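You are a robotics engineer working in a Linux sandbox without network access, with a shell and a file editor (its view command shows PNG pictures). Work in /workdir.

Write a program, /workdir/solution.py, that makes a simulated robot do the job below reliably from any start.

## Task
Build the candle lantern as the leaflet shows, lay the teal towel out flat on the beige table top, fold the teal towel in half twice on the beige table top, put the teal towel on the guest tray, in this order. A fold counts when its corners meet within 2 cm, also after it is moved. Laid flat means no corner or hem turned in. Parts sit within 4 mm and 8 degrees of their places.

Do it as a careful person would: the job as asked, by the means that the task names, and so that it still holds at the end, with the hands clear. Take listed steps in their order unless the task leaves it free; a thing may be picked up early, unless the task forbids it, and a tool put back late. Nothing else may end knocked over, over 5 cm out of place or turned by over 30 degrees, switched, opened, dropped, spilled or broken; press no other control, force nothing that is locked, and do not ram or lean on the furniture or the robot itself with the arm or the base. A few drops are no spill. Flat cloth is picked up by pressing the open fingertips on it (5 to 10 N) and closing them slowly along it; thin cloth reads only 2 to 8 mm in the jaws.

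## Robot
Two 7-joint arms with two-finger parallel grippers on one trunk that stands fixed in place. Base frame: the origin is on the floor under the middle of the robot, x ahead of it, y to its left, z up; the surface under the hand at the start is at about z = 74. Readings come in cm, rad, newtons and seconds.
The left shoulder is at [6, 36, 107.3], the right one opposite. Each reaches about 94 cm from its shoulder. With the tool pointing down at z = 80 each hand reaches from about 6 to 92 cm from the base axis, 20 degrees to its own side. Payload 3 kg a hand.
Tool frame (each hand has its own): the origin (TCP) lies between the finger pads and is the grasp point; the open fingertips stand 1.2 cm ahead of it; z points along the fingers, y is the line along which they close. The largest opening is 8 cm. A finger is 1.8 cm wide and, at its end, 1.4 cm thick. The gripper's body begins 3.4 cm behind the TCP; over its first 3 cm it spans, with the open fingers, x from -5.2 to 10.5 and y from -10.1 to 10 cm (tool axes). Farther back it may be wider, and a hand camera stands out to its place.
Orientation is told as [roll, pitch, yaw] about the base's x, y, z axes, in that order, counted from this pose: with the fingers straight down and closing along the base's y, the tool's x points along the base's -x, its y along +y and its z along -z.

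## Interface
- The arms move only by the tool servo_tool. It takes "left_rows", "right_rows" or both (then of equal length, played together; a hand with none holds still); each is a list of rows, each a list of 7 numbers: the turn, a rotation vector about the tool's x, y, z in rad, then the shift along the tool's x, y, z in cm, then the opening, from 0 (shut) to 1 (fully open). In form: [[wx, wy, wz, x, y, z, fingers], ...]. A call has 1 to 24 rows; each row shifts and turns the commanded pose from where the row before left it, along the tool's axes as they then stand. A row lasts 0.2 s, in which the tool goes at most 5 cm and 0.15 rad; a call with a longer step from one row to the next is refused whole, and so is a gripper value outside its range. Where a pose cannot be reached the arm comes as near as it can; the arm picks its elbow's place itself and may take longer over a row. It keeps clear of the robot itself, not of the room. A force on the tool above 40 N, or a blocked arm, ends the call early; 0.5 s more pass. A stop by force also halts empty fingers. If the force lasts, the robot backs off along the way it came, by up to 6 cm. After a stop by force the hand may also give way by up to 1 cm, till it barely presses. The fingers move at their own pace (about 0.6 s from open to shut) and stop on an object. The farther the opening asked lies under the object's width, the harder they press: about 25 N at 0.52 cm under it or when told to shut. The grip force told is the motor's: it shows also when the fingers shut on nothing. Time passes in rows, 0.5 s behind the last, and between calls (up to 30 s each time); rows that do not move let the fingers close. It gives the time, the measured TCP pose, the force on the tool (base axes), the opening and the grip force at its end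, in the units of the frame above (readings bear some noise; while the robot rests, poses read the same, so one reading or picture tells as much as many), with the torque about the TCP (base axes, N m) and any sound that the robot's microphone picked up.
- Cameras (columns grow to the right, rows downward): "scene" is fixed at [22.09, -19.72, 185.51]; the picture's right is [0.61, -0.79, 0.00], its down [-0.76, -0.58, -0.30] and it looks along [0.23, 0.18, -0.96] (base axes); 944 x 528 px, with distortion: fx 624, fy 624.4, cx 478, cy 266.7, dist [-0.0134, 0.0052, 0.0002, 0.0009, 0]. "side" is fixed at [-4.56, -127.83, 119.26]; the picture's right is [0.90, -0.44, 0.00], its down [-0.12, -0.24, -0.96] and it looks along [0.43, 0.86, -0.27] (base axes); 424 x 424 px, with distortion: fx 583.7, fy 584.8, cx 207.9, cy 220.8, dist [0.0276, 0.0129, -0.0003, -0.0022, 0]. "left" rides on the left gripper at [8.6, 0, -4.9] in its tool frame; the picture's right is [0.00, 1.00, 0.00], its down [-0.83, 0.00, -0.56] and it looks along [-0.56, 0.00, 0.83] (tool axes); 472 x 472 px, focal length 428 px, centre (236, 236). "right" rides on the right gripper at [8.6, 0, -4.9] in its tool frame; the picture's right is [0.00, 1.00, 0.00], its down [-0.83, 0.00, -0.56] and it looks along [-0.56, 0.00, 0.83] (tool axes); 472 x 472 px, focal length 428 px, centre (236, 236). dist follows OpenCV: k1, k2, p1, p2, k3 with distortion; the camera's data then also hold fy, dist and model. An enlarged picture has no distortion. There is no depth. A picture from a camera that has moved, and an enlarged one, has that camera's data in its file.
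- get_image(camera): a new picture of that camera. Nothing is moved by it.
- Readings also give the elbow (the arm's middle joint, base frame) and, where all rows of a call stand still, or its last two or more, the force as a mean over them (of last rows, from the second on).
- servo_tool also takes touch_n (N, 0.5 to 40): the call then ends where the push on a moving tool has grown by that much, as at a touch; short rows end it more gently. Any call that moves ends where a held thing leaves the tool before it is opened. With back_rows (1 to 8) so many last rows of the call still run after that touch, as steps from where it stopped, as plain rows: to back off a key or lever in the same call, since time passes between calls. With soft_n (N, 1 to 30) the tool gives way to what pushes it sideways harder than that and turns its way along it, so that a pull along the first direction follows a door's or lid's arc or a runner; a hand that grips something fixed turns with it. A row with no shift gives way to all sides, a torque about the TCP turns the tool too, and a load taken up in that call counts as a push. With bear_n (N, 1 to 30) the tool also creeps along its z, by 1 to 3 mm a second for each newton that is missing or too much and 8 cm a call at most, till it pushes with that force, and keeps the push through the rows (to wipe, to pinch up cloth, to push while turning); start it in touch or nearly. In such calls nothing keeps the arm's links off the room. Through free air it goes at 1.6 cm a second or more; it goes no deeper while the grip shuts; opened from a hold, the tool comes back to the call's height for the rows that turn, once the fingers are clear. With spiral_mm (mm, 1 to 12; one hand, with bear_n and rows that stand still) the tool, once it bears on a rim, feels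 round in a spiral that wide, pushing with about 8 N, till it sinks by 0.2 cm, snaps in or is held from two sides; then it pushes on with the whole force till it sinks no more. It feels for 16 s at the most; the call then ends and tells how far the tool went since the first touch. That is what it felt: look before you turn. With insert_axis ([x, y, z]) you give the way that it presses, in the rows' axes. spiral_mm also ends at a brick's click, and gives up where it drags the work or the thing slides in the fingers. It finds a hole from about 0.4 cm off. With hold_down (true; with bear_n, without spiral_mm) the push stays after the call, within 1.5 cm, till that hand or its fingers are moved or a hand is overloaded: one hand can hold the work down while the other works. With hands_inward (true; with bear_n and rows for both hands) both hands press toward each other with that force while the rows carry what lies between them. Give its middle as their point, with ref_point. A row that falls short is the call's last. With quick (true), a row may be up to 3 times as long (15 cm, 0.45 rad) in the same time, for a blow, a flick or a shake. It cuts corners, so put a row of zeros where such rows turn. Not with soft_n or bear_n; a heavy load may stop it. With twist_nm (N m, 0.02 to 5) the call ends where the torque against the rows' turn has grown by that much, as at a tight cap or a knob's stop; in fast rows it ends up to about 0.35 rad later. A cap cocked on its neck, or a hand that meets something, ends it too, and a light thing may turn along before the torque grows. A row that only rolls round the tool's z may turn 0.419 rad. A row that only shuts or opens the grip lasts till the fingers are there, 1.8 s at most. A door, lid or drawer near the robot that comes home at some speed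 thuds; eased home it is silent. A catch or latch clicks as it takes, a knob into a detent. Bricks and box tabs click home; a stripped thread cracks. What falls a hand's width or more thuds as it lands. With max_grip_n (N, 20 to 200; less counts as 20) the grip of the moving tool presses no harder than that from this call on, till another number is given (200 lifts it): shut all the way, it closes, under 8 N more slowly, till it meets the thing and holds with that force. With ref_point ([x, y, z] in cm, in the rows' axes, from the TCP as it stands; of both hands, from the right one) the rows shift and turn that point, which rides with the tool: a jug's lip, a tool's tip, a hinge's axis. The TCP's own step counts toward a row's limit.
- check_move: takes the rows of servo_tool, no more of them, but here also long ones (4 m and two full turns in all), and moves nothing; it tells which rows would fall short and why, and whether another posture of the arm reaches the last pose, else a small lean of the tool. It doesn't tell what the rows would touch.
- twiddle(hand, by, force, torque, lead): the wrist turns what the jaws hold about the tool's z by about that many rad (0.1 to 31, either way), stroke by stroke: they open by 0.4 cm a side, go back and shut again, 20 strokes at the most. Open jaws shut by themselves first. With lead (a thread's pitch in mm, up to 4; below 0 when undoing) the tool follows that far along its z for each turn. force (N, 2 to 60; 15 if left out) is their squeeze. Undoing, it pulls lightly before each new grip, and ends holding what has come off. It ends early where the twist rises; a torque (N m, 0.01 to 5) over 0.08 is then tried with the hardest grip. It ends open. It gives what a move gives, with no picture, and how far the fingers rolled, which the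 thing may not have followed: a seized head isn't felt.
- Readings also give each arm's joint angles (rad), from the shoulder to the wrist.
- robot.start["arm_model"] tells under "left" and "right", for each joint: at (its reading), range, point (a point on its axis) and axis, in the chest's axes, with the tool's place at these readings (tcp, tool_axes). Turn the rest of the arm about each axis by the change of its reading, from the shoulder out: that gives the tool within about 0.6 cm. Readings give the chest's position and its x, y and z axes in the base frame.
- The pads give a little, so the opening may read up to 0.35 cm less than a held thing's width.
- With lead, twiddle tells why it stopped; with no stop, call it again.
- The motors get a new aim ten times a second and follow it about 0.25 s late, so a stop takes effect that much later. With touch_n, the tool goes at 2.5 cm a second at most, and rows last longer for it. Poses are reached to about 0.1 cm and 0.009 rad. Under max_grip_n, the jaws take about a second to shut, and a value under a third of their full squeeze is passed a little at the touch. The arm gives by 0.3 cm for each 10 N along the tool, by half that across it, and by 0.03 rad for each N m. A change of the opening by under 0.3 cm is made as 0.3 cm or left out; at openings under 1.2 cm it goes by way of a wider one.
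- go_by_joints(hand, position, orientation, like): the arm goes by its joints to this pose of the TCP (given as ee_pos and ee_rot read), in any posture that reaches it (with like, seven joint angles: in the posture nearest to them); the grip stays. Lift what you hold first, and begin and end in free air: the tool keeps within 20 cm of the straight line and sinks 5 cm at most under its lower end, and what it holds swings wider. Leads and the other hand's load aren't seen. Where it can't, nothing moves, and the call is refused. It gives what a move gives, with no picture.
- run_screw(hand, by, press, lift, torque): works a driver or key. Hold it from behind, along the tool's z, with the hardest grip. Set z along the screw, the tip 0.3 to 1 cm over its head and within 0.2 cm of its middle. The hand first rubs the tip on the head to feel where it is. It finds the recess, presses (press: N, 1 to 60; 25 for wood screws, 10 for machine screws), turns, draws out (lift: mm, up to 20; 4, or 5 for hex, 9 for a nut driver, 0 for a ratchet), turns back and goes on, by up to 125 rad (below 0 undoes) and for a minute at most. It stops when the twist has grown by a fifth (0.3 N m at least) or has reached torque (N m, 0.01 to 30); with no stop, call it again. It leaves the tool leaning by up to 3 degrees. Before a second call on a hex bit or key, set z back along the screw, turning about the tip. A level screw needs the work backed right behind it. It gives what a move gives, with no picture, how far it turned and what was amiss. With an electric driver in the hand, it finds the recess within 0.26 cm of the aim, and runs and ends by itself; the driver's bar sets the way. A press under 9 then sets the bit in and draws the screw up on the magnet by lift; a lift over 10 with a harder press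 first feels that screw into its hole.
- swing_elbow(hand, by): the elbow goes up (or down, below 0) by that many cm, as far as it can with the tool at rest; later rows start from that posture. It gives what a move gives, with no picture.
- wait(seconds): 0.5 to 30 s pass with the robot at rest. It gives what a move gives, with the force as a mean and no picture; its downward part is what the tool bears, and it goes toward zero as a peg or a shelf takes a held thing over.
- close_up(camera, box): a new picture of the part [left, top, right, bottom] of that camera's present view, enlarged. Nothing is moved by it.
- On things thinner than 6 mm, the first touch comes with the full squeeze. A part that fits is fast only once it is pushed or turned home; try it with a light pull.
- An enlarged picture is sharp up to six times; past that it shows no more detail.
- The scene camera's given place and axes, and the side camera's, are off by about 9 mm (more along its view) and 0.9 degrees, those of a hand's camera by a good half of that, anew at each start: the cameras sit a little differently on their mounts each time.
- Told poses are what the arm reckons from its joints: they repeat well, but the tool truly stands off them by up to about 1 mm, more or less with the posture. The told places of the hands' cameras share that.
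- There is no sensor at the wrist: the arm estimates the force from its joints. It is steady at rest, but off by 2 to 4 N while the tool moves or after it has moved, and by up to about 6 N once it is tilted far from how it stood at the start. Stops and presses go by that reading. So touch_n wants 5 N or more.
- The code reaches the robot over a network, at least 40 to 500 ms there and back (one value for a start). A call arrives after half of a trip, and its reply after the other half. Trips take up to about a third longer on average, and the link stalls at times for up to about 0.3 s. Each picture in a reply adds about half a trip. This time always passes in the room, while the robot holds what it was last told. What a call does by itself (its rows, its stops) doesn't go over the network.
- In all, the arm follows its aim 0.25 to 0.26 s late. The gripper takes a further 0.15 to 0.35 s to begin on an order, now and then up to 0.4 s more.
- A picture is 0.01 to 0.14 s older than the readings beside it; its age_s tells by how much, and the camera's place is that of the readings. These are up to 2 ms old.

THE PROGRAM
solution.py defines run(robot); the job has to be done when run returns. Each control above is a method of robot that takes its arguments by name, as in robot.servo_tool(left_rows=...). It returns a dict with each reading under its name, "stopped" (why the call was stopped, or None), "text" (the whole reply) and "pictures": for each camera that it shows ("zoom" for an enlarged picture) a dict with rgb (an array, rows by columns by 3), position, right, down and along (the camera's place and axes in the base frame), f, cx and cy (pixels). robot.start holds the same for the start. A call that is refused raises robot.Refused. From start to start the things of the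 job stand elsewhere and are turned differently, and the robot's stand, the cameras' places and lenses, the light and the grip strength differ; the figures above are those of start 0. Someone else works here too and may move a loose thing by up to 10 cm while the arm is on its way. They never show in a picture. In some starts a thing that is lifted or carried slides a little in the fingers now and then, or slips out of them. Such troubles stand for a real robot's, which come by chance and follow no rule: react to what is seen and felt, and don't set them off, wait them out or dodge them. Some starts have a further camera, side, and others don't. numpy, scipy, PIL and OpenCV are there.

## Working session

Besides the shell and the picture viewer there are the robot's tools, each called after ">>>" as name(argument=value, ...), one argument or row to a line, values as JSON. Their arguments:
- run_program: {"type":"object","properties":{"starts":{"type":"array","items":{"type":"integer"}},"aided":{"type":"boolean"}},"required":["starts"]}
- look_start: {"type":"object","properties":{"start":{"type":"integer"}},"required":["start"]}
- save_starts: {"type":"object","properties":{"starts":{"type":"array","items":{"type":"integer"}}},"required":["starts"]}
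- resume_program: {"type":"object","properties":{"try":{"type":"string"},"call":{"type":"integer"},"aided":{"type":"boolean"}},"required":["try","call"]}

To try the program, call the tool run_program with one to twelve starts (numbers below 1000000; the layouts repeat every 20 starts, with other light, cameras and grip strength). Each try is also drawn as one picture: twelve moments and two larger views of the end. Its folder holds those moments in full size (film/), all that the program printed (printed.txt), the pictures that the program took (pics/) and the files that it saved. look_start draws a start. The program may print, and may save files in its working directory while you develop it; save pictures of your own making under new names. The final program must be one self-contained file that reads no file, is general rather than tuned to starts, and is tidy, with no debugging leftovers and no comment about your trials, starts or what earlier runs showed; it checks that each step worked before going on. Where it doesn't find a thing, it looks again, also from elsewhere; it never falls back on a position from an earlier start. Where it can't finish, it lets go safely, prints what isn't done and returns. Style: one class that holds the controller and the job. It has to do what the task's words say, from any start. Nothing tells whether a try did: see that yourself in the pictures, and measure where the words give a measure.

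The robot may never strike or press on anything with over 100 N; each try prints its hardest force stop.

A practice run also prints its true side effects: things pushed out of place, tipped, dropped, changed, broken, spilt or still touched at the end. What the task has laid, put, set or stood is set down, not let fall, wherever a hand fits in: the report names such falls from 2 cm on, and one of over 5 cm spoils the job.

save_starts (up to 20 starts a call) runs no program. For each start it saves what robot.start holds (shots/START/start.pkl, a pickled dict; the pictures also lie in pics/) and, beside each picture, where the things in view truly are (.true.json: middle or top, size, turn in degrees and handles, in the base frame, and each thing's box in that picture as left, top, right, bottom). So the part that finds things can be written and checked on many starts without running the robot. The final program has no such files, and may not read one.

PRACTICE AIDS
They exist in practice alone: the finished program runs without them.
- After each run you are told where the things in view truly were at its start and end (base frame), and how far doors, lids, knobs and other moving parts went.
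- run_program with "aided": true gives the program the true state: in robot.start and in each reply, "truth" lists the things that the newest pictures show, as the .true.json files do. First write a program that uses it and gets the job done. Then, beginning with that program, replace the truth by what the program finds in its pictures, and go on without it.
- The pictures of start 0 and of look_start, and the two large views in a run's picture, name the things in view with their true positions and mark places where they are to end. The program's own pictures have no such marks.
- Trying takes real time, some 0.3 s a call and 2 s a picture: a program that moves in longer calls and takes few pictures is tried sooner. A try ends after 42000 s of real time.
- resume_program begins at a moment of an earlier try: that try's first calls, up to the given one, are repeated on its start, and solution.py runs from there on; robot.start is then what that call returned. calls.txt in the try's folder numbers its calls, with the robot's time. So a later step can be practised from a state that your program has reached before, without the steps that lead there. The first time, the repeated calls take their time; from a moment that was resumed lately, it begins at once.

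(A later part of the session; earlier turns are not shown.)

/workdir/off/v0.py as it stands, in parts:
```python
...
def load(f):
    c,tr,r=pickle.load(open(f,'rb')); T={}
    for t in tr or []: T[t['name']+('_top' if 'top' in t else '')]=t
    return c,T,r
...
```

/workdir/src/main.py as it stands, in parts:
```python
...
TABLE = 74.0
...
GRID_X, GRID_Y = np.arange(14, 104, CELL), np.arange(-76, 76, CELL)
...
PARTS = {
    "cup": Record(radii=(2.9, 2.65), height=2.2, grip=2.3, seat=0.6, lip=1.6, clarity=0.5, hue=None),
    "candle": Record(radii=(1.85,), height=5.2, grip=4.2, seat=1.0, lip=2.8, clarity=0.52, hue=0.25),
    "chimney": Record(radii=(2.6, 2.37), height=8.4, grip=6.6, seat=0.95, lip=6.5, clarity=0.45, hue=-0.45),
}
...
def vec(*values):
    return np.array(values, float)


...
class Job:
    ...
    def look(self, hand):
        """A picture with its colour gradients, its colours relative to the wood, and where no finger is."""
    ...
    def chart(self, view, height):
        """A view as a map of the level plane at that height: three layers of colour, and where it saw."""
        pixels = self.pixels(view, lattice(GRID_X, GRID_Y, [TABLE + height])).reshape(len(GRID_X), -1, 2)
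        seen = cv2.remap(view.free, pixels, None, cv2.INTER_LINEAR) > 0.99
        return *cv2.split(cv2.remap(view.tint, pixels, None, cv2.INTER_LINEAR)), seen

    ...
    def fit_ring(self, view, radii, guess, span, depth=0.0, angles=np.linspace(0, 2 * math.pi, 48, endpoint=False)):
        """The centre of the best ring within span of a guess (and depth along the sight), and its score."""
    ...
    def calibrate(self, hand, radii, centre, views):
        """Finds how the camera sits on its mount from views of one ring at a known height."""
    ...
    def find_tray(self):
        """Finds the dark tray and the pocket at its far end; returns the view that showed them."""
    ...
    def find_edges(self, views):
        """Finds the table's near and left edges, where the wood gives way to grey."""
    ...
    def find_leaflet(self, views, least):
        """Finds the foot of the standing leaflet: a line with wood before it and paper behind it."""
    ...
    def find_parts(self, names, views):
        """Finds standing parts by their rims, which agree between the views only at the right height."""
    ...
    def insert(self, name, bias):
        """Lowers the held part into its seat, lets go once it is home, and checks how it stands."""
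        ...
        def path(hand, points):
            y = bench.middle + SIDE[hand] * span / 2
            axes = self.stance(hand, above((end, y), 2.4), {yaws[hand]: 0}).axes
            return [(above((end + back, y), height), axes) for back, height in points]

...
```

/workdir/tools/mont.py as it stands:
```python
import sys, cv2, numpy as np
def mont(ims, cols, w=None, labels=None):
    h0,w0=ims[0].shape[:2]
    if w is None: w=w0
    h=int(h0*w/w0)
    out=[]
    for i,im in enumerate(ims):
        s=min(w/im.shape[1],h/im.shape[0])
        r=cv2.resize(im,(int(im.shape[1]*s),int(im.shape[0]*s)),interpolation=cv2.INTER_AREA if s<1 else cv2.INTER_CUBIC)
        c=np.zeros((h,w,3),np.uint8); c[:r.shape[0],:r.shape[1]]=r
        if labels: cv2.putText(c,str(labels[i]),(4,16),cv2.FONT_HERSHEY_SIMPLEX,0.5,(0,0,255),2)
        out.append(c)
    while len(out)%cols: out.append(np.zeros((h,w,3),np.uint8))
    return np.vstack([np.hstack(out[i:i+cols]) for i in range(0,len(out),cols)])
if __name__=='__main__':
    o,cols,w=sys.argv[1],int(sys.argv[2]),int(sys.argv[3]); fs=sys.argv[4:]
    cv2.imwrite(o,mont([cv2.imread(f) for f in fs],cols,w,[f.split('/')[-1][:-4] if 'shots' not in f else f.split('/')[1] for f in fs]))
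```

View /tmp/m.png

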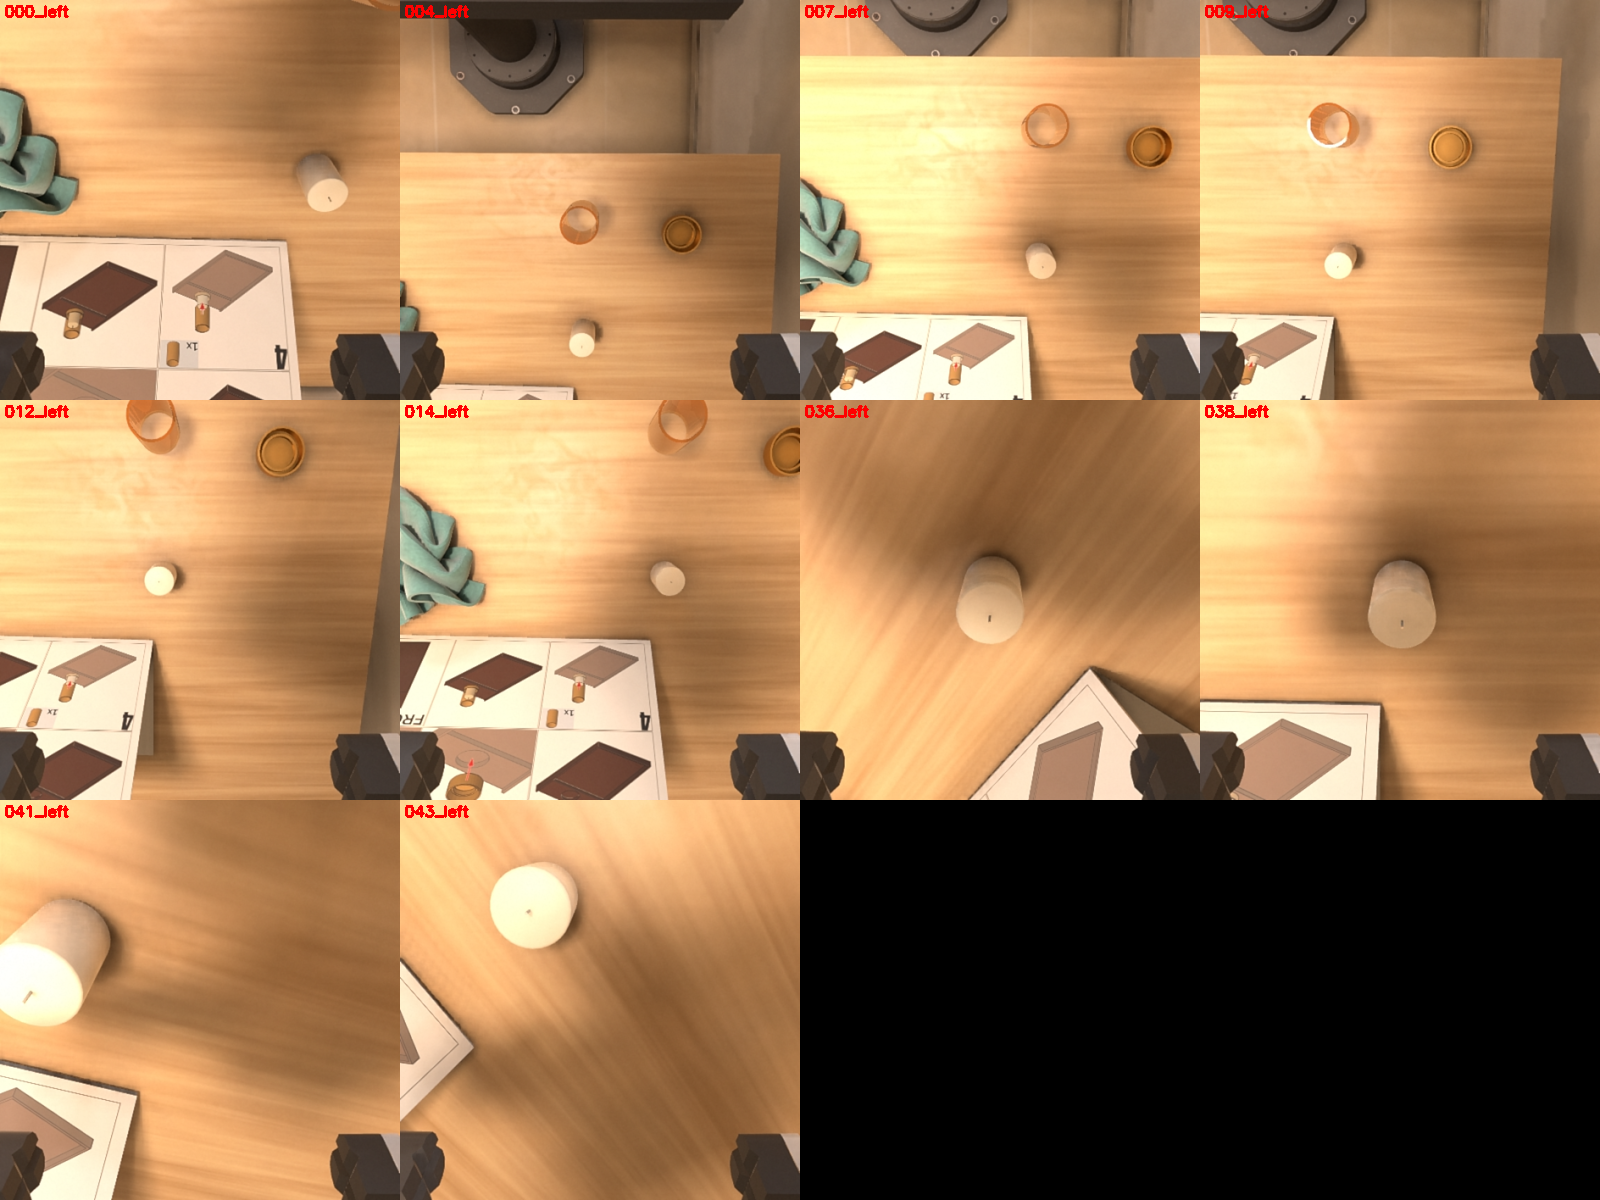

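```bash
cd /workdir; cat runs/063_start563/pics/036_left.json; cat > lab/rp.py <<'E'
import sys,json,pickle,numpy as np,cv2
sys.path.insert(0,'/workdir/src')
from main import *
from PIL import Image
class R: pass
def job():
    r=R(); r.start=pickle.load(open('/workdir/shots/0/start.pkl','rb')); return Job(r)
def view(j,f):
    d=json.load(open(f+'.json')); hand=f.split('_')[-1]
    p={k:(np.array(v) if isinstance(v,list) else v) for k,v in d.items()}
    p['rgb']=np.array(Image.open(f+'.png').convert('RGB'))
    j.robot.get_image=lambda camera:{'pictures':{camera:p}}
    return j.look(hand)
E
ls shots | head -3
cat > /tmp/a.py <<'E'
import sys; sys.path.insert(0,'/workdir/lab')
from rp import *
j=job(); D='/workdir/runs/063_start563/pics/'
view(j,D+'004_left')
vs=[view(j,D+f'{n:03d}_left') for n in (36,38,41,43)]
rim=vec(66.5,25.8,TABLE+5.2)
for v in vs: print(j.fit_ring(v,PARTS['candle'].radii,rim,2.2,3.0))
print(j.calibrate('left',PARTS['candle'].radii,rim,vs), j.mount)
E
python3 /tmp/a.py; cd runs/063_start563/pics; python3 /workdir/tools/mont.py /tmp/m.png 4 400 047_right.png 050_right.png 054_left.png 058_right.png 062_left.png 064_left.png 067_left.png 069_left.png
```

```text
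{"position": [62.25, 32.71, 97.2], "right": [0.8404, 0.5419, -0.0004], "down": [0.4991, -0.7737, 0.3902], "along": [0.2113, -0.3281, -0.9207], "f": 427.6, "cx": 236.0, "cy": 236.0, "age_s": 0.025}0
1
10
(array([66.38940346, 25.19347949, 79.04907372]), np.float32(0.70353335))
(array([66.41394876, 25.40733538, 79.83359414]), np.float32(0.6823819))
(array([66.38695131, 22.80072219, 81.71309039]), np.float32(0.2500557))
(array([67.6085349 , 25.51815331, 76.82819732]), np.float32(0.19704205))
False {'left': array([0., 0., 0., 0., 0., 0.]), 'right': array([0., 0., 0., 0., 0., 0.])}
```

View /tmp/m.png

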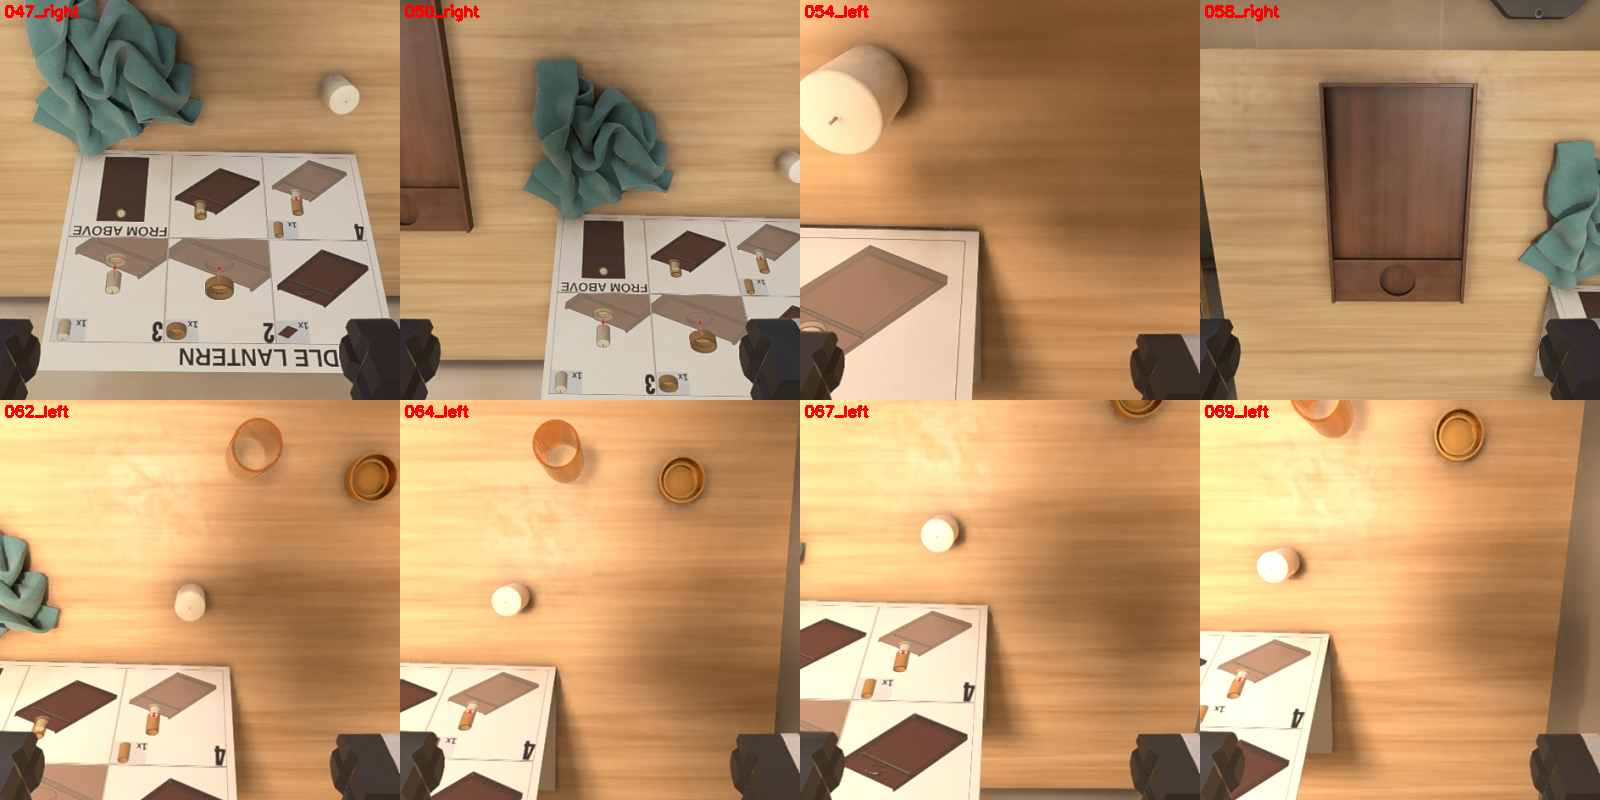

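```bash
cd /workdir; cat > /tmp/a.py <<'E'
import sys; sys.path.insert(0,'/workdir/lab')
from rp import *
j=job(); D='/workdir/runs/063_start563/pics/'
v=view(j,D+'003_right')
j.views_from=lambda h,p:[v]
j.find_tray(); print(j.tray)
f=view(j,D+'004_left'); print(j.wood,j.dazzled)
j.find_edges([f]); print(j.near,j.wall)
vs=[view(j,D+f'{n:03d}_left') for n in (7,9,12,14)]
j.find_edges(vs); print(j.near,j.wall)
greys=[]
for w in vs:
    red, blue, _, seen = j.chart(w, 0)
    greys.append(np.ma.masked_array(blue - red, ~seen))
g=np.ma.mean(np.ma.stack(greys),0)
band=g[:, GRID_Y > j.tray.middle[1] + 15]
prof=np.ma.median(band,1).filled(9)
print([(round(x),round(p,2)) for x,p in zip(GRID_X[::10],prof[::10])])
cv2.imwrite('/tmp/m.png',np.clip(128+g.filled(-1)*500,0,255).astype(np.uint8))
vs.append(view(j,D+'017_right')); j.find_leaflet(vs,0.6); print(j.leaflet)
print(j.find_parts(list(PARTS),vs[:4]))
E
python3 /tmp/a.py
```

```text
namespace(middle=array([ 59.59999466, -44.        ]), length=34.59999389648438, width=22.199996185302734, axis=array([1., 0.]))
{'right': array([ 0.20122004, -0.32290554,  5.1173496 ], dtype=float32), 'left': array([ 0.27238393, -0.38334584,  5.1821547 ], dtype=float32)} set()
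38.59999999999991 55.60000000000187
61.399999999999835 55.80000000000189
[(14, np.float64(9.0)), (16, np.float64(9.0)), (18, np.float64(9.0)), (20, np.float64(9.0)), (22, np.float64(9.0)), (24, np.float64(9.0)), (26, np.float64(9.0)), (28, np.float64(9.0)), (30, np.float64(9.0)), (32, np.float64(0.21)), (34, np.float64(0.19)), (36, np.float64(0.19)), (38, np.float64(0.16)), (40, np.float64(0.11)), (42, np.float64(0.1)), (44, np.float64(0.16)), (46, np.float64(0.08)), (48, np.float64(0.09)), (50, np.float64(0.17)), (52, np.float64(0.1)), (54, np.float64(0.13)), (56, np.float64(0.05)), (58, np.float64(0.07)), (60, np.float64(0.1)), (62, np.float64(0.05)), (64, np.float64(0.03)), (66, np.float64(0.0)), (68, np.float64(0.02)), (70, np.float64(0.05)), (72, np.float64(-0.0)), (74, np.float64(-0.05)), (76, np.float64(-0.06)), (78, np.float64(0.11)), (80, np.float64(0.06)), (82, np.float64(-0.02)), (84, np.float64(0.07)), (86, np.float64(0.14)), (88, np.float64(-0.02)), (90, np.float64(-0.06)), (92, np.float64(0.14)), (94, np.float64(0.12)), (96, np.float64(0.13)), (98, np.float64(-0.0)), (100, np.float64(-0.0)), (102, np.float64(0.02))]
namespace(foot=array([76. ,  2.8]), back=array([ 0.99965732, -0.02617695]))
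{'cup': array([66.9, 25.3, 74. ])}
```

View /tmp/m.png

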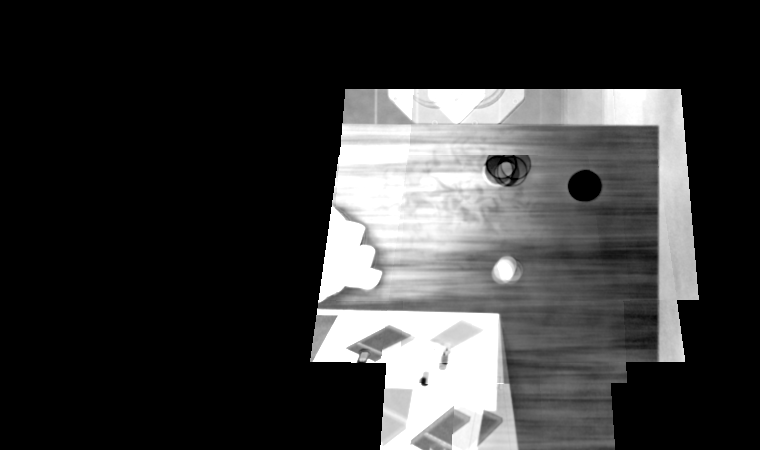

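```bash
cd /workdir; sed -n 880,1448p src/main.py
```

```text
        return Record(near=max(self.near + 1.3, 25.5), far=min(end[0] for end in ends), middle=max(0, right + 29.5))

    def look_at_towel(self, spot=None, height=58):
        """Looks for the towel with the right hand, moving on till it sees all of it."""
        self.park("left")
        middle = vec(max(self.near + 16.5, 42), self.bench.middle)
        spots = [middle if spot is None else spot, middle + (8, -25), middle + (8, 15), self.tray.middle]
        towel = None
        for _ in range(4):
            self.travel({"right": self.overlook("right", spots.pop(0) + (0.11 * height, 0), height, 0.4)})
            towel = self.find_towel(self.look("right")) or towel
            if towel and towel.whole:
                break
            if towel:
                spots.insert(0, towel.box.middle)
                height = 60
        if not towel:
            raise RuntimeError("the towel was not found")
        return towel

    def pinch(self, grips, opening, layers=1, start=5.3, outward=None, lift=(0, 0, 2), base=0.0):
        """Presses the open fingertips on the cloth and closes them slowly along it; grips maps each hand
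        to a spot and its axes. Returns the hands that came up empty.

        With outward, the spot is that of the inner fingertip, which stays there while the outer one
        comes from beyond the hem. That one is set so much lower that it takes the given number of
        layers; it is set higher instead where the layer lies on other cloth, which reaches up to base.
        """
        def pose(hand, gap, height):
            spot, axes = grips[hand]
            point = above(spot, height)
            if outward is not None:
                sign = np.sign(axes[:2, 1] @ outward)
                slant = min(0.25, 0.3 * layers / gap) if layers > 1 else -0.05 if base else 0.05
                axes = tilted(axes, sign * axes[:2, 1], slant)
                point += sign * axes[:, 1] * gap / 2
            return on_tips(point, axes, gap)

        self.move({hand: [pose(hand, opening, start + 3), pose(hand, opening, start)] for hand in grips}, 3)
        if any(np.linalg.norm(self.at(hand) - pose(hand, opening, start)[0]) > 1 for hand in grips):
            raise RuntimeError("the towel lies out of reach")
        resting = np.mean([self.state[hand + "_wrist_force"][2] for hand in grips])
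        press = 10 + float(np.clip(resting - 0.5, -1.5, 2.5))
        lowest = base + 0.3 * layers + (0.1 if outward is None else -0.2)
        self.move({hand: [pose(hand, opening, lowest)] for hand in grips}, 0.5, touch_n=8)
        gaps = [opening] * 2 + list(np.arange(opening, 0.7 + 0.45 * layers, -0.36))
        while gaps:
            steps = {}
            for hand in grips:
                height = self.at(hand)[2] - pose(hand, gaps[0], 0)[0][2]
                shut = (*pose(hand, gaps[-1] - 0.4, height)[:2], 0)
                steps[hand] = [pose(hand, gap, height) for gap in gaps] + [shut] * 2
            if not self.play(steps, bear_n=press):
                break
            gaps = [gap for gap in gaps[1:] if gap < max(map(self.gap, grips)) - 0.1]
        else:
            self.fingers(grips, [0, 0])
        for hand in grips:
            self.held[hand] = "towel"
        goals = {hand: [(self.at(hand) + lift,)] for hand in grips}
        try:
            self.move(goals, 1.5)
        except RuntimeError:
            self.move(goals, 1.5)
        missed = [hand for hand in grips if self.gap(hand) < 0.15]
        for hand in missed:
            self.held[hand] = None
        return missed

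    def check_hold(self, hands, least=0.1):
        if any(self.gap(hand) < least for hand in hands):
            raise RuntimeError("the towel slipped out of the fingers")

    def release(self, hands, opening=4.0, still=None):
        """Opens the fingers slowly; with still, the finger that lies that way stays where it is."""
        steps = {}
        for hand in hands:
            position, axes = self.pose[hand]
            shift = 0 if still is None else -axes[:, 1] * np.sign(axes[:2, 1] @ still) / 2
            steps[hand] = [(position + shift * (gap - self.gap(hand)) + (0, 0, 0.03 * row), axes, gap)
                           for row, gap in enumerate(np.linspace(self.gap(hand) + 0.8, opening, 7), 1)]
            self.held[hand] = None
        self.play(steps)

    def turn_out(self, way, opening):
        """Lets go of a hem that has curled back, and sweeps it over with the trailing fingers."""
        self.release(HANDS, opening, way)
        sweep = (opening / 2 + 0.5, 0.1), (opening / 2 + 3.7, 2.3)
        self.move({hand: [(self.at(hand) + (*(ahead * way), up), tilted(self.pose[hand][1], -way, 0.1))
                          for ahead, up in sweep] for hand in HANDS}, 2)
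        self.rise(HANDS, 5.7, 2)

    # ------------------------------------------------------------------ laying the towel flat

    def tip_grip(self, hand, tip, closing, inset=3.2, turn=0.0):
        """Where and how to pinch a tip, the fingers closing about along the given direction."""
        xy = tip.point + inset * tip.inward
        yaws, skews = {}, ((0, 0), (-0.4, 1), (0.4, 1), (-0.8, 2), (0.8, 2), (1.57, 3))
        for flip, (skew, cost) in itertools.product((-1, 1), skews):
            yaw = wrap(heading(closing) + flip * math.pi / 2 + skew)
            later = SIDE[hand] * wrap(yaw + turn)
            yaws[yaw] = cost + 0.5 * abs(later + 0.6) + 3 * max(0, later - 1.4, -2.2 - later)
        stance = self.stance(hand, above(xy, 1.6), yaws)
        stance.xy = xy
        return stance

    def take_tip(self, hand, tip, crosswise=False):
        """Pinches a tip of the towel after a closer look; returns the way the cloth ran from it."""
        for attempt in range(4):
            grip = self.tip_grip(hand, tip, across(tip.inward) if crosswise else tip.inward)
            self.travel({hand: (above(tip.point + 2 * tip.inward, 16), grip.axes, OPEN)})
            towel = self.find_towel(self.look(hand))
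            tips = [seen for seen in (towel.tips if towel else [])
                    if np.linalg.norm(seen.point - tip.point) < 4 + attempt]
            if tips:
                tip = min(tips, key=lambda seen: np.linalg.norm(seen.point - tip.point) + seen.angle / 30)
            elif not towel or np.linalg.norm(towel.points - tip.point - 3 * tip.inward, axis=1).min() > 1:
                break
            grip = self.tip_grip(hand, tip, across(tip.inward) if crosswise else tip.inward, 3.2 + 0.6 * attempt)
            if not self.pinch({hand: (grip.xy, grip.axes)}, 6.0 if attempt or crosswise else 5.0):
                return wrap(heading(tip.inward) - grip.yaw)
            crosswise = not crosswise
        raise RuntimeError("a tip of the towel could not be pinched")

    def stretch(self, span, yaws):
        """Lifts the towel with both hands and draws it taut; returns how far apart the hands are."""
        bench = self.bench
        x = max(bench.near + 23, 53)
        self.move({hand: [(self.over(hand, TABLE + 12),),
                          (above((x, bench.middle + SIDE[hand] * span / 2), 34), attitude(yaws[hand]))]
                   for hand in HANDS})
        for _ in range(3):
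            self.check_hold(HANDS)
            self.move({hand: [(above((x, bench.middle + SIDE[hand] * 27), 34),)] for hand in HANDS}, 0.5, touch_n=5)
            span = self.at("left")[1] - self.at("right")[1]
            if span > 53 or self.state["right_wrist_force"][1] - self.state["left_wrist_force"][1] > 4:
                break
        self.check_hold(HANDS)
        return span

    def spread(self, span, yaws, length, margin):
        """Lays the towel, which hangs so long from both hands, on the bench from the far side to the near.
        Its hem meets the table in motion, so that it trails out. margin is the cloth in the fingers."""
        bench = self.bench
        end = bench.near + margin
        run = min(length + 8, bench.far + 0.3 - end)

        def path(hand, points):
            y = bench.middle + SIDE[hand] * span / 2
            axes = self.stance(hand, above((end, y), 2.4), {yaws[hand]: 0}).axes
            return [(above((end + back, y), height), axes) for back, height in points]

        self.move({hand: path(hand, [(run, length + 1.2)]) for hand in HANDS}, 3)
        self.note(self.robot.wait(seconds=1.5))
        self.check_hold(HANDS)
        curve = [(run - 3, length + 0.2), (run - 11, length - 2.7), (0.42 * run, 0.6 * length), (3.5, 4.4), (0, 2.4)]
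        self.move({hand: path(hand, curve) for hand in HANDS}, 4.8)

    def trail(self, hand):
        """Hangs the towel from one hand and draws its end along the table; returns the tip of that end.

        The end has to meet the table at a shallow angle, or it rolls under and shows blunt.
        """
        free, side, top = OTHER[hand], SIDE[hand], 56
        x, y = max(self.near + 18, 47), np.clip(self.bench.middle - side * 16, -16, 16)

        def pose(along, height):
            return above((x, y + side * along), height), attitude(0, -0.027 * max(0, height - 23))

        for attempt in range(4):
            self.park(free)
            self.move({hand: [pose(0, top)]})
            self.note(self.robot.wait(seconds=2))
            self.move({hand: [pose(26, top - 10.5), pose(45, 0.7 * top - 14.5)],
                       free: [(), self.viewpoint(above((x, y + side * 9), 0), 40, 0.3)]})
            self.check_hold([hand])
            tail = self.find_towel(self.look(free))
            tip = min(tail.tips, key=lambda tip: side * tip.point[1], default=None) if tail else None
            if not tip or side * (tip.point[1] - y) > 22:
                top = max(34, top - 11)
            elif tip.angle < 126 or attempt > 1:
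                return tip
        raise RuntimeError("the towel's hanging end was not found")

    def spread_by_diagonal(self, towel, skip):
        """Hangs the towel by a tip and takes the tip that hangs lowest, till both are opposite corners.

        A square tip is likely a true corner. So are those that trailed when the towel was last laid, and
        of a folded towel the near left one; of a heap, one toward the right hand is preferred. skip passes
        over tips that were tried in vain.
        """
        folded = towel.area > 0.85 * towel.box.length * towel.box.width
        liking = vec(-0.2, 0.2) if folded else vec(0.12, 0) if towel.area > 450 else vec(0.03, -0.06)

        def hand_for(tip):
            return "left" if tip.point[1] > self.bench.middle + 4 else "right"

        def cost(tip):
            return abs(tip.angle - 105) / 25 + self.tip_grip(hand_for(tip), tip, tip.inward).cost - liking @ tip.point

        tip = sorted(towel.tips, key=cost)[skip % len(towel.tips)]
        hand = hand_for(tip)
        self.park(OTHER[hand])
        runs = {hand: self.take_tip(hand, tip)}
        self.rise([hand], 30 if math.dist(tip.point, self.tray.middle) < TRAY.length / 2 else 6)
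        for hangs in range(1, 5):
            free, side = OTHER[hand], SIDE[hand]
            if self.held[free]:
                self.move({hand: [(self.at(hand) + (0, 0, 6),)], free: [(self.at(free) + (0, side * 6, -8),)]}, 3)
                self.release([free], 5.0)
                self.move({free: [(self.at(free) + (0, -side * 8, 6),)]})
            runs[free] = self.take_tip(free, self.trail(hand), crosswise=True)
            yaws = {key: float(np.clip(wrap(-SIDE[key] * math.pi / 2 - runs[key]), -1.5, 1.5)) for key in HANDS}
            span = self.stretch(np.linalg.norm(self.at("left") - self.at("right")), yaws)
            if span > (47, 45, 40, 0)[hangs - 1]:
                break
            hand = free
        self.spread(span - 4, yaws, 25.5, 5.0)
        self.release(HANDS)
        self.rise(HANDS, 8)

    def square_tips(self, towel):
        """For each corner of the towel's rectangle, nearest first, the square tip that lies in it, or None."""
        box = towel.box
        corners = [box.middle + a * box.length / 2 * box.axis + b * box.width / 2 * across(box.axis)
                   for a in (-1, 1) for b in (-1, 1)]
        return [next((tip for tip in towel.tips if 84 < tip.angle < 131 and math.dist(tip.point, corner) < 3), None)
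                for corner in sorted(corners, key=lambda corner: corner[0])]

    def long_edge(self, towel):
        """A long edge to lift the towel by, with a grip for each end; or None.

        That is the near edge if it lies clean. Else it is the farthest one that shows from end to end,
        for one that runs under other cloth would wrap the towel round itself.
        """
        pairs = [(pair, 1) for pair in itertools.combinations(towel.tips, 2)]
        near_tips = self.square_tips(towel)[:2]
        if all(near_tips) and towel.area > 0.9 * TOWEL.length * TOWEL.width and towel.box.width > TOWEL.width - 0.3:
            pairs.append((near_tips, -1))
        choices = []
        for pair, way in pairs:
            right, left = sorted(pair, key=lambda tip: tip.point[1])
            edge = left.point - right.point
            misfit, outward = np.linalg.norm(edge) - TOWEL.length, -way * unit(across(edge))
            behind = np.sum((towel.points - left.point) @ outward < 0) * CELL ** 2
            if edge[1] < 25 or not -7 < misfit < 2.5 or behind < 200 or min(left.angle, right.angle) > 135:
                continue
            score = self.hem_score(towel.view, right.point, left.point)
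            if score > 0.66:
                tips, turn = {"left": left, "right": right}, math.pi / 2 - heading(edge)
                grips = {hand: self.tip_grip(hand, tips[hand], outward, turn=turn) for hand in HANDS}
                cost = abs(misfit) / 2 - 8 * score
                cost += sum(max(0, tip.angle - 112) / 15 - 0.2 * tip.point[0] for tip in pair)
                if max(grip.fault for grip in grips.values()) < 1.5:
                    choices.append(Record(cost=cost + 50 * way, tips=tips, grips=grips, turn=turn, outward=outward))
        return min(choices, key=lambda choice: choice.cost, default=None)

    def spread_by_edge(self, edge):
        missed, margin = HANDS, 3.6
        self.travel({hand: (above(grip.xy, 15), grip.axes, 5.0) for hand, grip in edge.grips.items()})
        for inset, opening, outward in ((-0.3, 4.4, edge.outward), (0.9, 5.45, None), (1.8, 5.9, None)):
            shift = 0 if outward is None else -1.5 * outward
            grips = {hand: (edge.grips[hand].xy + inset * edge.tips[hand].inward + shift, edge.grips[hand].axes)
                     for hand in missed}
            missed = self.pinch(grips, opening, 1, 3.3, outward)
            if not missed:
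                break
        else:
            raise RuntimeError("a corner of the towel could not be pinched")
        yaws = {hand: wrap(grip.yaw + edge.turn) for hand, grip in edge.grips.items()}
        span = self.stretch(min(np.linalg.norm(self.at("left") - self.at("right")), 36), yaws)
        self.spread(span - (1.2 if span < 45 else 4), yaws, TOWEL.width + 1.7 - margin, margin)
< truncated lines 273-296 >
...f.spread_by_edge(edge)
                else:
                    self.spread_by_diagonal(towel, setbacks)
                setbacks = 0
            except RuntimeError as trouble:
                print(f"Setback: {trouble}")
                setbacks += 1
                self.let_go()
        raise RuntimeError("the towel could not be laid flat")

    # ------------------------------------------------------------------ folding the towel

    @staticmethod
    def leftward(towel):
        """The axis of the towel's rectangle that points most to the left."""
        axis = max((towel.box.axis, across(towel.box.axis)), key=lambda axis: abs(axis[1]))
        return axis * np.sign(axis[1])

    @staticmethod
    def crossing(towel, axis, along):
        """The two ends of a cut across the towel, so far along an axis from its middle; the right one first."""
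        lengthwise, crosswise = ((towel.points - towel.box.middle) @ np.c_[axis, across(axis)]).T
        cut = crosswise[np.abs(lengthwise - along) < 1]
        if not len(cut):
            raise RuntimeError("the towel's outline has a gap")
        return towel.box.middle + along * axis + np.outer(np.percentile(cut, (0.5, 99.5)), across(axis))

    def check_fold(self, towel, length, width):
        if not (-2 < towel.box.length - length < 3.5 and -1.5 < towel.box.width - width < 3
                and towel.area > 0.85 * towel.box.length * towel.box.width):
            raise RuntimeError(f"the folded towel measures {towel.box.length:.1f} by {towel.box.width:.1f} cm")

    def folding_place(self):
        """Where the middle of the first fold is to lie: in reach, beside the tray and clear of the leaflet.
        Near a wall the left hand must end the second fold well off its shoulder, or its elbow swings out."""
        foot, back = self.leaflet.foot, self.leaflet.back

        def cost(place):
            x, y = place
            sides = np.clip(y + vec(-2, 24) - foot[1], -LEAFLET.width / 2, LEAFLET.width / 2)
            far = np.min(foot[0] - sides * back[1] / back[0]) - x - TOWEL.width / 2
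            spare = x - TOWEL.width / 2 - self.near
            awkward = (self.strain("left", above((x + 12, y), 3), attitude(0, 0.05, 0.1))
                       + (self.wall < 59) * max(0, 39 - math.dist((x - 9, y + 18), (6, 36))))
            return (3 * max(0, 7.5 - far, -0.3 - spare, 40.5 - x) + 0.3 * max(0, 3.5 - spare) + awkward
                    + 0.1 * abs(x - 51) + 0.05 * abs(y + 9.5))

        return min(lattice(np.arange(39, 66, 0.5), self.tray.middle[1] + np.arange(24.5, 45, 0.5)), key=cost)

    def first_fold(self, towel):
        """Lifts the towel by its short midline, so that it hangs double, and lays it down to the right.

        The ends meet the table early and are drawn along it, so that no corner rolls under. The upper
        layer gains on the lower one as both bend; the wrists lean along the way to keep that bend small.
        """
        outward, reach, twist = -across(self.leftward(towel)), TOWEL.width / 2 - 3.2, -0.035
        x, y = self.folding_place()
        spots = {hand: self.crossing(towel, outward, SIDE[hand] * reach).mean(0) - (0, 0.15) for hand in HANDS}
        lean = max((0.05, 0.15, 0.25), key=lambda pitch: pitch - sum(
            self.strain("left", above(xy, 2), attitude(0, pitch, 0.2)) for xy in (spots["left"], (x + reach, y))))
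        roll = max((0.1, 0.2, 0.33), key=lambda roll: roll - self.strain(
            "left", above((x + reach, y + 2), 4.6), attitude(0, lean, roll)))
        pitches, rolls = {"left": lean, "right": lean - 0.35}, {"left": -roll, "right": -0.38}
        grips = {hand: (spots[hand], attitude(heading(outward) + twist, pitches[hand])) for hand in HANDS}

        def paths(points):
            return {hand: [(above((x + SIDE[hand] * reach, y + back), height),
                            tilted(attitude(twist, pitches[hand]), vec(0, 1), np.clip(rolls[hand], -most, most)))
                           for back, height, most in points] for hand in HANDS}

        self.travel({hand: (above(xy, 18) + (0, 6 * SIDE[hand], 0), axes, 6.0) for hand, (xy, axes) in grips.items()})
        if self.pinch(grips, 6.0, start=2.0):
            raise RuntimeError("the towel's midline could not be pinched")
        self.move(paths([(towel.box.middle[1] - y, 12, 0), (towel.box.middle[1] - y + 2, 25, 0.5), (30, 22.9, 1.2)]), 3)
        self.note(self.robot.wait(seconds=1.5))
        self.check_hold(HANDS)
        self.move(paths([(26, 21.7, 1.2), (15, 20.2, 1.2), (10, 13.3, 1.0), (5, 7.5, 0.7),
                         (2, 4.6, 0.35), (0, 3, 0.2)]), 4.8)
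        self.release(HANDS)
        self.rise(HANDS, 8)
        half = self.look_at_towel(vec(x + 2, y + 10), 50)
        self.check_fold(half, TOWEL.width, TOWEL.length / 2)
        if max(math.dist(*self.crossing(half, self.leftward(half), 8)), half.box.length - 1.4) > TOWEL.width + 0.85:
            raise RuntimeError("the first fold is askew")
        return half

    def second_fold(self, half):
        """Takes both layers at the far edge and turns them over, kept taut, onto the near edge; returns
        where the folded towel lies."""
        axis, margin = self.leftward(half), 4.6
        edge = np.array([self.crossing(half, axis, along)[0] for along in np.linspace(-5, 8, 6)])
        axis = unit(vec(np.polyfit(edge[:, 1], edge[:, 0], 1)[0], 1))
        outward, grips, paths = -across(axis), {}, {}
        arc = [((1 + math.cos(angle)) / 2, 1.2 + 9.2 * math.sin(angle)) for angle in np.linspace(0.4, 2.8, 8)]
        arc.append((0, 2.8))
        for hand in HANDS:
            inset, short = (4.0, 5.0) if hand == "left" else (3.2, 5.55)
            along = (half.box.middle - edge.mean(0)) @ axis + SIDE[hand] * (half.box.width / 2 - inset)
            spot = edge.mean(0) + along * axis
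            axes = attitude(heading(outward) - SIDE[hand] * math.pi / 2, -0.25)
            grips[hand] = spot - margin * outward, axes
            first = spot - (margin + 0.5) * outward
            last = spot - (TOWEL.width - short) * outward + 0.2 * axis
            paths[hand] = [on_tips(above(last + (first - last) * share, height), axes) for share, height in arc]
        self.travel({hand: (above(xy, 16), axes, margin + 0.8) for hand, (xy, axes) in grips.items()})
        self.pinch(grips, margin + 0.8, 2, 2.8, outward, lift=(*(-0.9 * outward), 2))
        self.check_hold(HANDS, 0.45)
        self.move(paths, 2.8)
        self.check_hold(HANDS, 0.3)
        self.turn_out(-outward, 3.2)
        middle = half.box.middle - TOWEL.width / 4 * outward
        self.square_up(middle, outward, 0)
        return middle

    def tug(self, corners, ways, floor):
        """Scoops up the top layer at its corner and draws it out toward the other corners. Where the
        layer below comes along, the hem is only put back."""
        axes = attitude(heading(ways[0]) + math.pi / 2, -0.2)
        pull = np.clip((-0.7, 1.1) - corners.lag, (-2.9, -2.1), (-0.8, 1.2)) @ ways
        spots = [corners.top + (2.6, inset) @ ways for inset in (2.6, 3.2, 3.8, 4.4)]
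        spot = next((spot for spot in spots if self.room(above(spot + pull, floor + 3.4), axes) > 0), spots[-1])
        self.travel({"right": (above(spot - 2 * ways[0], 14), axes, 3.1)})
        if not self.pinch({"right": (spot, axes)}, 3.1, 1, floor + 4.5, -ways[0], (0, 0, 2.6), floor + 0.8):
            start = self.at("right")
            if self.gap("right") > 0.48:
                pull = -ways[0]
            self.move({"right": [(start + (*(0.6 * pull), 0),), (above(start[:2] + pull, floor + 3.7),)]}, 0.9)
        self.release(["right"], 3.9, ways[0])
        self.rise(["right"], 6, 2)

    def smooth(self, corners, ways, floor):
        """Presses down the top corner, which pinching leaves bent up, with the outer fingertip on its very
        tip; unless the lantern stands too near for that."""
        outward, opening = -unit(ways.sum(0)), 3.1
        axes = tilted(attitude(heading(outward) - math.pi / 2, -0.2), outward, 0.15)

        def pose(height):
            return on_tips(above(corners.top - 0.7 * outward, floor + height) - opening / 2 * axes[:, 1], axes, opening)

        if self.room(*pose(2.6)[:2]) > 0:
            self.travel({"right": pose(12)})
            self.move({"right": [pose(4.6)]}, 3)
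            self.move({"right": [pose(0.8)]}, 0.5, touch_n=10)
            self.rise(["right"], 7, 2)

    def look_at_corners(self, tip, ways, floor):
        view = self.look_down("right", above(tip + ways.sum(0), floor + 2), 19)
        return self.find_corners(view, above(tip, floor + 2), ways)

    def square_up(self, spot, foldward, floor):
        """Makes the four corners of the twice-folded towel meet, the better the fewer tugs it takes.
        The last fold lies toward foldward; floor is the height of what the towel lies on.

        The top layer goes round the others at that fold, and so falls short of them.
        """
        packet = self.look_at_towel(spot, 42)
        self.check_fold(packet, TOWEL.length / 2, TOWEL.width / 2)
        inward = across(packet.box.axis) * np.sign(across(packet.box.axis) @ foldward)
        ways = np.array([inward, -across(inward)])
        if math.dist(*self.crossing(packet, ways[1], 8)) > TOWEL.width / 2 + 0.95:
            raise RuntimeError("the second fold is askew")
        tip = packet.box.middle - vec(packet.box.width, packet.box.length) / 2 @ ways
        corners = self.look_at_corners(tip, ways, floor)
        for aim in np.linspace(1.55, 1.8, 7):
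            if not aim < corners.spread < 4.8:
                break
            self.tug(corners, ways, floor)
            corners = self.look_at_corners(corners.outer, ways, floor)
        if corners.spread < 2.3:
            self.smooth(corners, ways, floor)
            corners = self.look_at_corners(corners.outer, ways, floor)
        if corners.spread > 1.95:
            raise RuntimeError(f"the towel's corners lie {corners.spread:.1f} cm apart")
        print(f"The folded towel's corners meet within {corners.spread:.1f} cm.")

    def check_overhang(self, packet, way):
        """Upper layers that overhang the lower ones hide them, but widen the free end, which lies that way."""
        axis = packet.box.axis * np.sign(packet.box.axis @ way)
        if math.dist(*self.crossing(packet, axis, 9)) > TOWEL.width / 2 + 1.55:
            raise RuntimeError("the folded towel's upper layers overhang the lower ones")

    def put_on_tray(self, place):
        """Takes the folded towel by its last fold and draws it, fold first, over the rim into the tray."""
        self.find_tray()
        packet = self.look_at_towel(place, 42)
        axis, side = self.leftward(packet), across(self.tray.axis)
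        self.check_overhang(packet, axis)
        outward, yaw = -across(axis), heading(axis)
        spot = self.crossing(packet, axis, 0)[0] - 5.5 * outward
        self.travel({"right": (above(spot, 16), attitude(yaw), 6.3)})
        self.pinch({"right": (spot, attitude(yaw))}, 6.3, 4, 4.0, outward)
        self.check_hold(["right"], 0.7)
        start, square = self.at("right")[:2], heading(self.tray.axis)
        bay = self.tray.middle + TRAY.bay * self.tray.axis
        turn = [(start + (4, -3), 5, yaw - 0.4, 0.1), (start + (5, -9), 5, yaw - 1, 0.2),
                (start + (4, -15), 5.5, square, 0.25)]
        over_rim = ((21, 6, 0.3), (17, 8.5, 0.5), (3, 8.5, 0.5), (-1.5, 7.5, 0.5), (-2.4, 5, 0))
        enter = [(bay - 0.5 * self.tray.axis + back * side, height, square + 0.05 * (back < 20), lean)
                 for back, height, lean in over_rim]
        self.move({"right": [(above(xy, height), tilted(attitude(yaw), across(vec(math.cos(yaw), math.sin(yaw))), lean))
                             for xy, height, yaw, lean in turn + enter]}, 1.8)
        self.check_hold(["right"], 0.5)
        self.move({"right": [(above(self.at("right"), 3.4),)]}, 0.5, touch_n=6)
        self.release(["right"], 6.5, side)
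        self.rise(["right"], 8, 2)
        self.square_up(bay, -side, TRAY.floor)
        packet = self.look_at_towel(bay, 42)
        self.check_overhang(packet, self.tray.axis)
        if np.any(np.abs((packet.points - bay) @ np.c_[self.tray.axis, side]).max(0) > vec(*TRAY.bay_size) / 2 + 1.5):
            raise RuntimeError("the towel does not lie within the tray")

    def serve_towel(self):
        for _ in range(8):
            towel = self.flatten()
            try:
                self.put_on_tray(self.second_fold(self.first_fold(towel)))
                return
            except RuntimeError as trouble:
                print(f"Setback: {trouble}")
                self.let_go()
        raise RuntimeError("the towel could not be folded and laid on the tray")

    # ------------------------------------------------------------------ the job

    def lay_down(self, hand):
        """Lays whatever a hand holds on a free part of the table."""
        if self.held[hand] in PARTS:
            self.set_down(hand, self.free_spot([hand]))
            return
        x, y = max(self.near + 14, 46), self.bench.middle
        self.travel({hand: (above((x, y - 6 * SIDE[hand]), 26), attitude())})
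        self.move({hand: [(above((x, y + 12 * SIDE[hand]), 9),)]}, 3)
        self.move({hand: [(above(self.at(hand), 4),)]}, 0.5, touch_n=8)
        self.release([hand])

    def let_go(self):
        """Sets down whatever the hands still hold and takes them clear."""
        for hand in HANDS:
            name = self.held[hand]
            if name in PARTS:
                self.fingers([hand], [0])
                self.last_seen[name] = self.at(hand)
            if self.gap(hand) < (2 * PARTS[name].radii[0] - 0.6 if name in PARTS else 0.1):
                self.held[hand] = None
        if all(self.held.values()):
            self.held["left"] = None
        for hand in sorted(HANDS, key=lambda hand: bool(self.held[hand])):
            for _ in range(3):
                try:
                    if self.held[hand]:
                        self.lay_down(hand)
                    if self.gap(hand) < OPEN - 2:
                        self.fingers([hand], [min(OPEN, self.gap(hand) + 3)])
                    self.park(hand)
                    break
                except (RuntimeError, self.robot.Refused) as trouble:
                    print(f"Setback: {trouble}")

    def run(self):
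        steps = [("the lantern", self.build_lantern), ("the towel", self.serve_towel)]
        while steps:
            try:
                steps[0][1]()
                steps.pop(0)
            except Exception as trouble:
                print(f"Not done: {' and '.join(name for name, _ in steps)} ({trouble}).")
                self.let_go()
                return
        self.park("right")
        print("Done: the lantern is built and the folded towel lies on the tray.")


def run(robot):
    Job(robot).run()
```

```bash
cd /workdir; cat runs/063_start565/printed.txt; ls runs/063_start565/pics/*.png | xargs -n1 basename | tr '\n' ' ' | sed 's/.png//g; s/_right/R/g; s/_left/L/g'; tail -2 runs/063_start565/calls.txt
```

```text
The cup stands in its seat.
Setback: the candle is no longer where it was
Setback: stopped in row 9 (left hand): the held thing left the tool; the commanded pose is now the measured one
Setback: the candle is no longer where it was
Setback: stopped in row 5 (right hand): the held thing left the tool; the commanded pose is now the measured one
Setback: the candle is no longer where it was
Setback: the candle was not found
The candle stands in its seat.
The chimney stands in its seat.
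Setback: the towel's hanging end was not found
Not done: the towel (the towel could not be laid flat).
000L 000R 000_scene 000_side 003R 004L 007L 009L 012L 014L 017R 019R 022R 024R 027R 029R 032R 036L 038L 041L 043L 046L 048L 051L 053L 059R 063L 065L 067L 082R 085R 088R 093R 1014R 102R 105L 109R 113L 115L 117L 119L 122L 131R 134L 138R 141L 143L 145L 148L 163L 177L 193R 195R 199R 207R 209R 211R 213R 215R 217R 221R 224L 226L 228L 230L 244L 257L 271L 273L 275L 277L 279L 281L 283L 285L 287L 301L 314L 327L 331R 333R 335R 337R 339R 341R 343R 346R 348R 351L 353L 355L 368L 381L 396R 399L 401L 403L 405L 407L 409L 411L 424L 439R 441R 444R 448R 455R 458L 460L 471R 473R 477R 481R 487R 489R 491R 501L 503L 519R 522L 531R 533R 548L 553L 559L 561L 575R 581R 583R 599R 601R 604R 606R 615L 620L 625L 631L 640R 642R 651L 657L 662L 664L 679R 685R 690R 692R 706L 711L 713L 728R 733R 738R 740R 756R 759L 768R 771R 786L 791L 796L 798L 813R 815R 830R 848R 865R 882R 898R 916R 935R 939L 948R 953R 958R 960R 975L 980L 982L 996R 998R 960 2432.4 s servo_tool
961 2435.3 s go_by_joints
```

```bash
cd /workdir; sed -n 1150,1186p src/main.py; cd runs/063_start565/pics;  python3 /workdir/tools/mont.py /tmp/m.png 6 300 $(for n in 501L 519R 531R 548L 575R 581R 599R 604R 640R 679R 690R 728R 738R 756R 768R 813R 830R 848R 865R 882R 898R 916R 935R 948R 958R 996R 998R 1014R; do echo ${n/R/_right.png} | sed 's/L/_left.png/'; done)
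```

```text
        span = self.stretch(min(np.linalg.norm(self.at("left") - self.at("right")), 36), yaws)
        self.spread(span - (1.2 if span < 45 else 4), yaws, TOWEL.width + 1.7 - margin, margin)
        if edge.outward[0] > 0:
            self.turn_out(vec(-1, 0), 2.4)
        else:
            self.release(HANDS, 6.0, vec(1, 0))
            self.rise(HANDS, 8)

    def lies_flat(self, towel):
        """Whether the outline is that of the whole towel, with four square corners, all on the table."""
        return (all(self.square_tips(towel)) and towel.area > 0.962 * TOWEL.length * TOWEL.width
                and abs(towel.box.axis[1]) > 0.85 and towel.points[:, 0].min() > self.near - 0.6)

    def flatten(self):
        """Spreads the towel till it lies flat; returns its outline."""
        lifts = setbacks = 0
        while self.state["t"] < PATIENCE and setbacks < 12:
            try:
                towel = self.look_at_towel()
                if self.lies_flat(towel):
                    print(f"The towel lies flat, {towel.box.length:.1f} by {towel.box.width:.1f} cm.")
                    return towel
                edge = self.long_edge(towel) if lifts < 6 and setbacks < 2 else None
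                lifts = lifts + 1 if edge else 0
                if edge:
                    self.spread_by_edge(edge)
                else:
                    self.spread_by_diagonal(towel, setbacks)
                setbacks = 0
            except RuntimeError as trouble:
                print(f"Setback: {trouble}")
                setbacks += 1
                self.let_go()
        raise RuntimeError("the towel could not be laid flat")

    # ------------------------------------------------------------------ folding the towel
```

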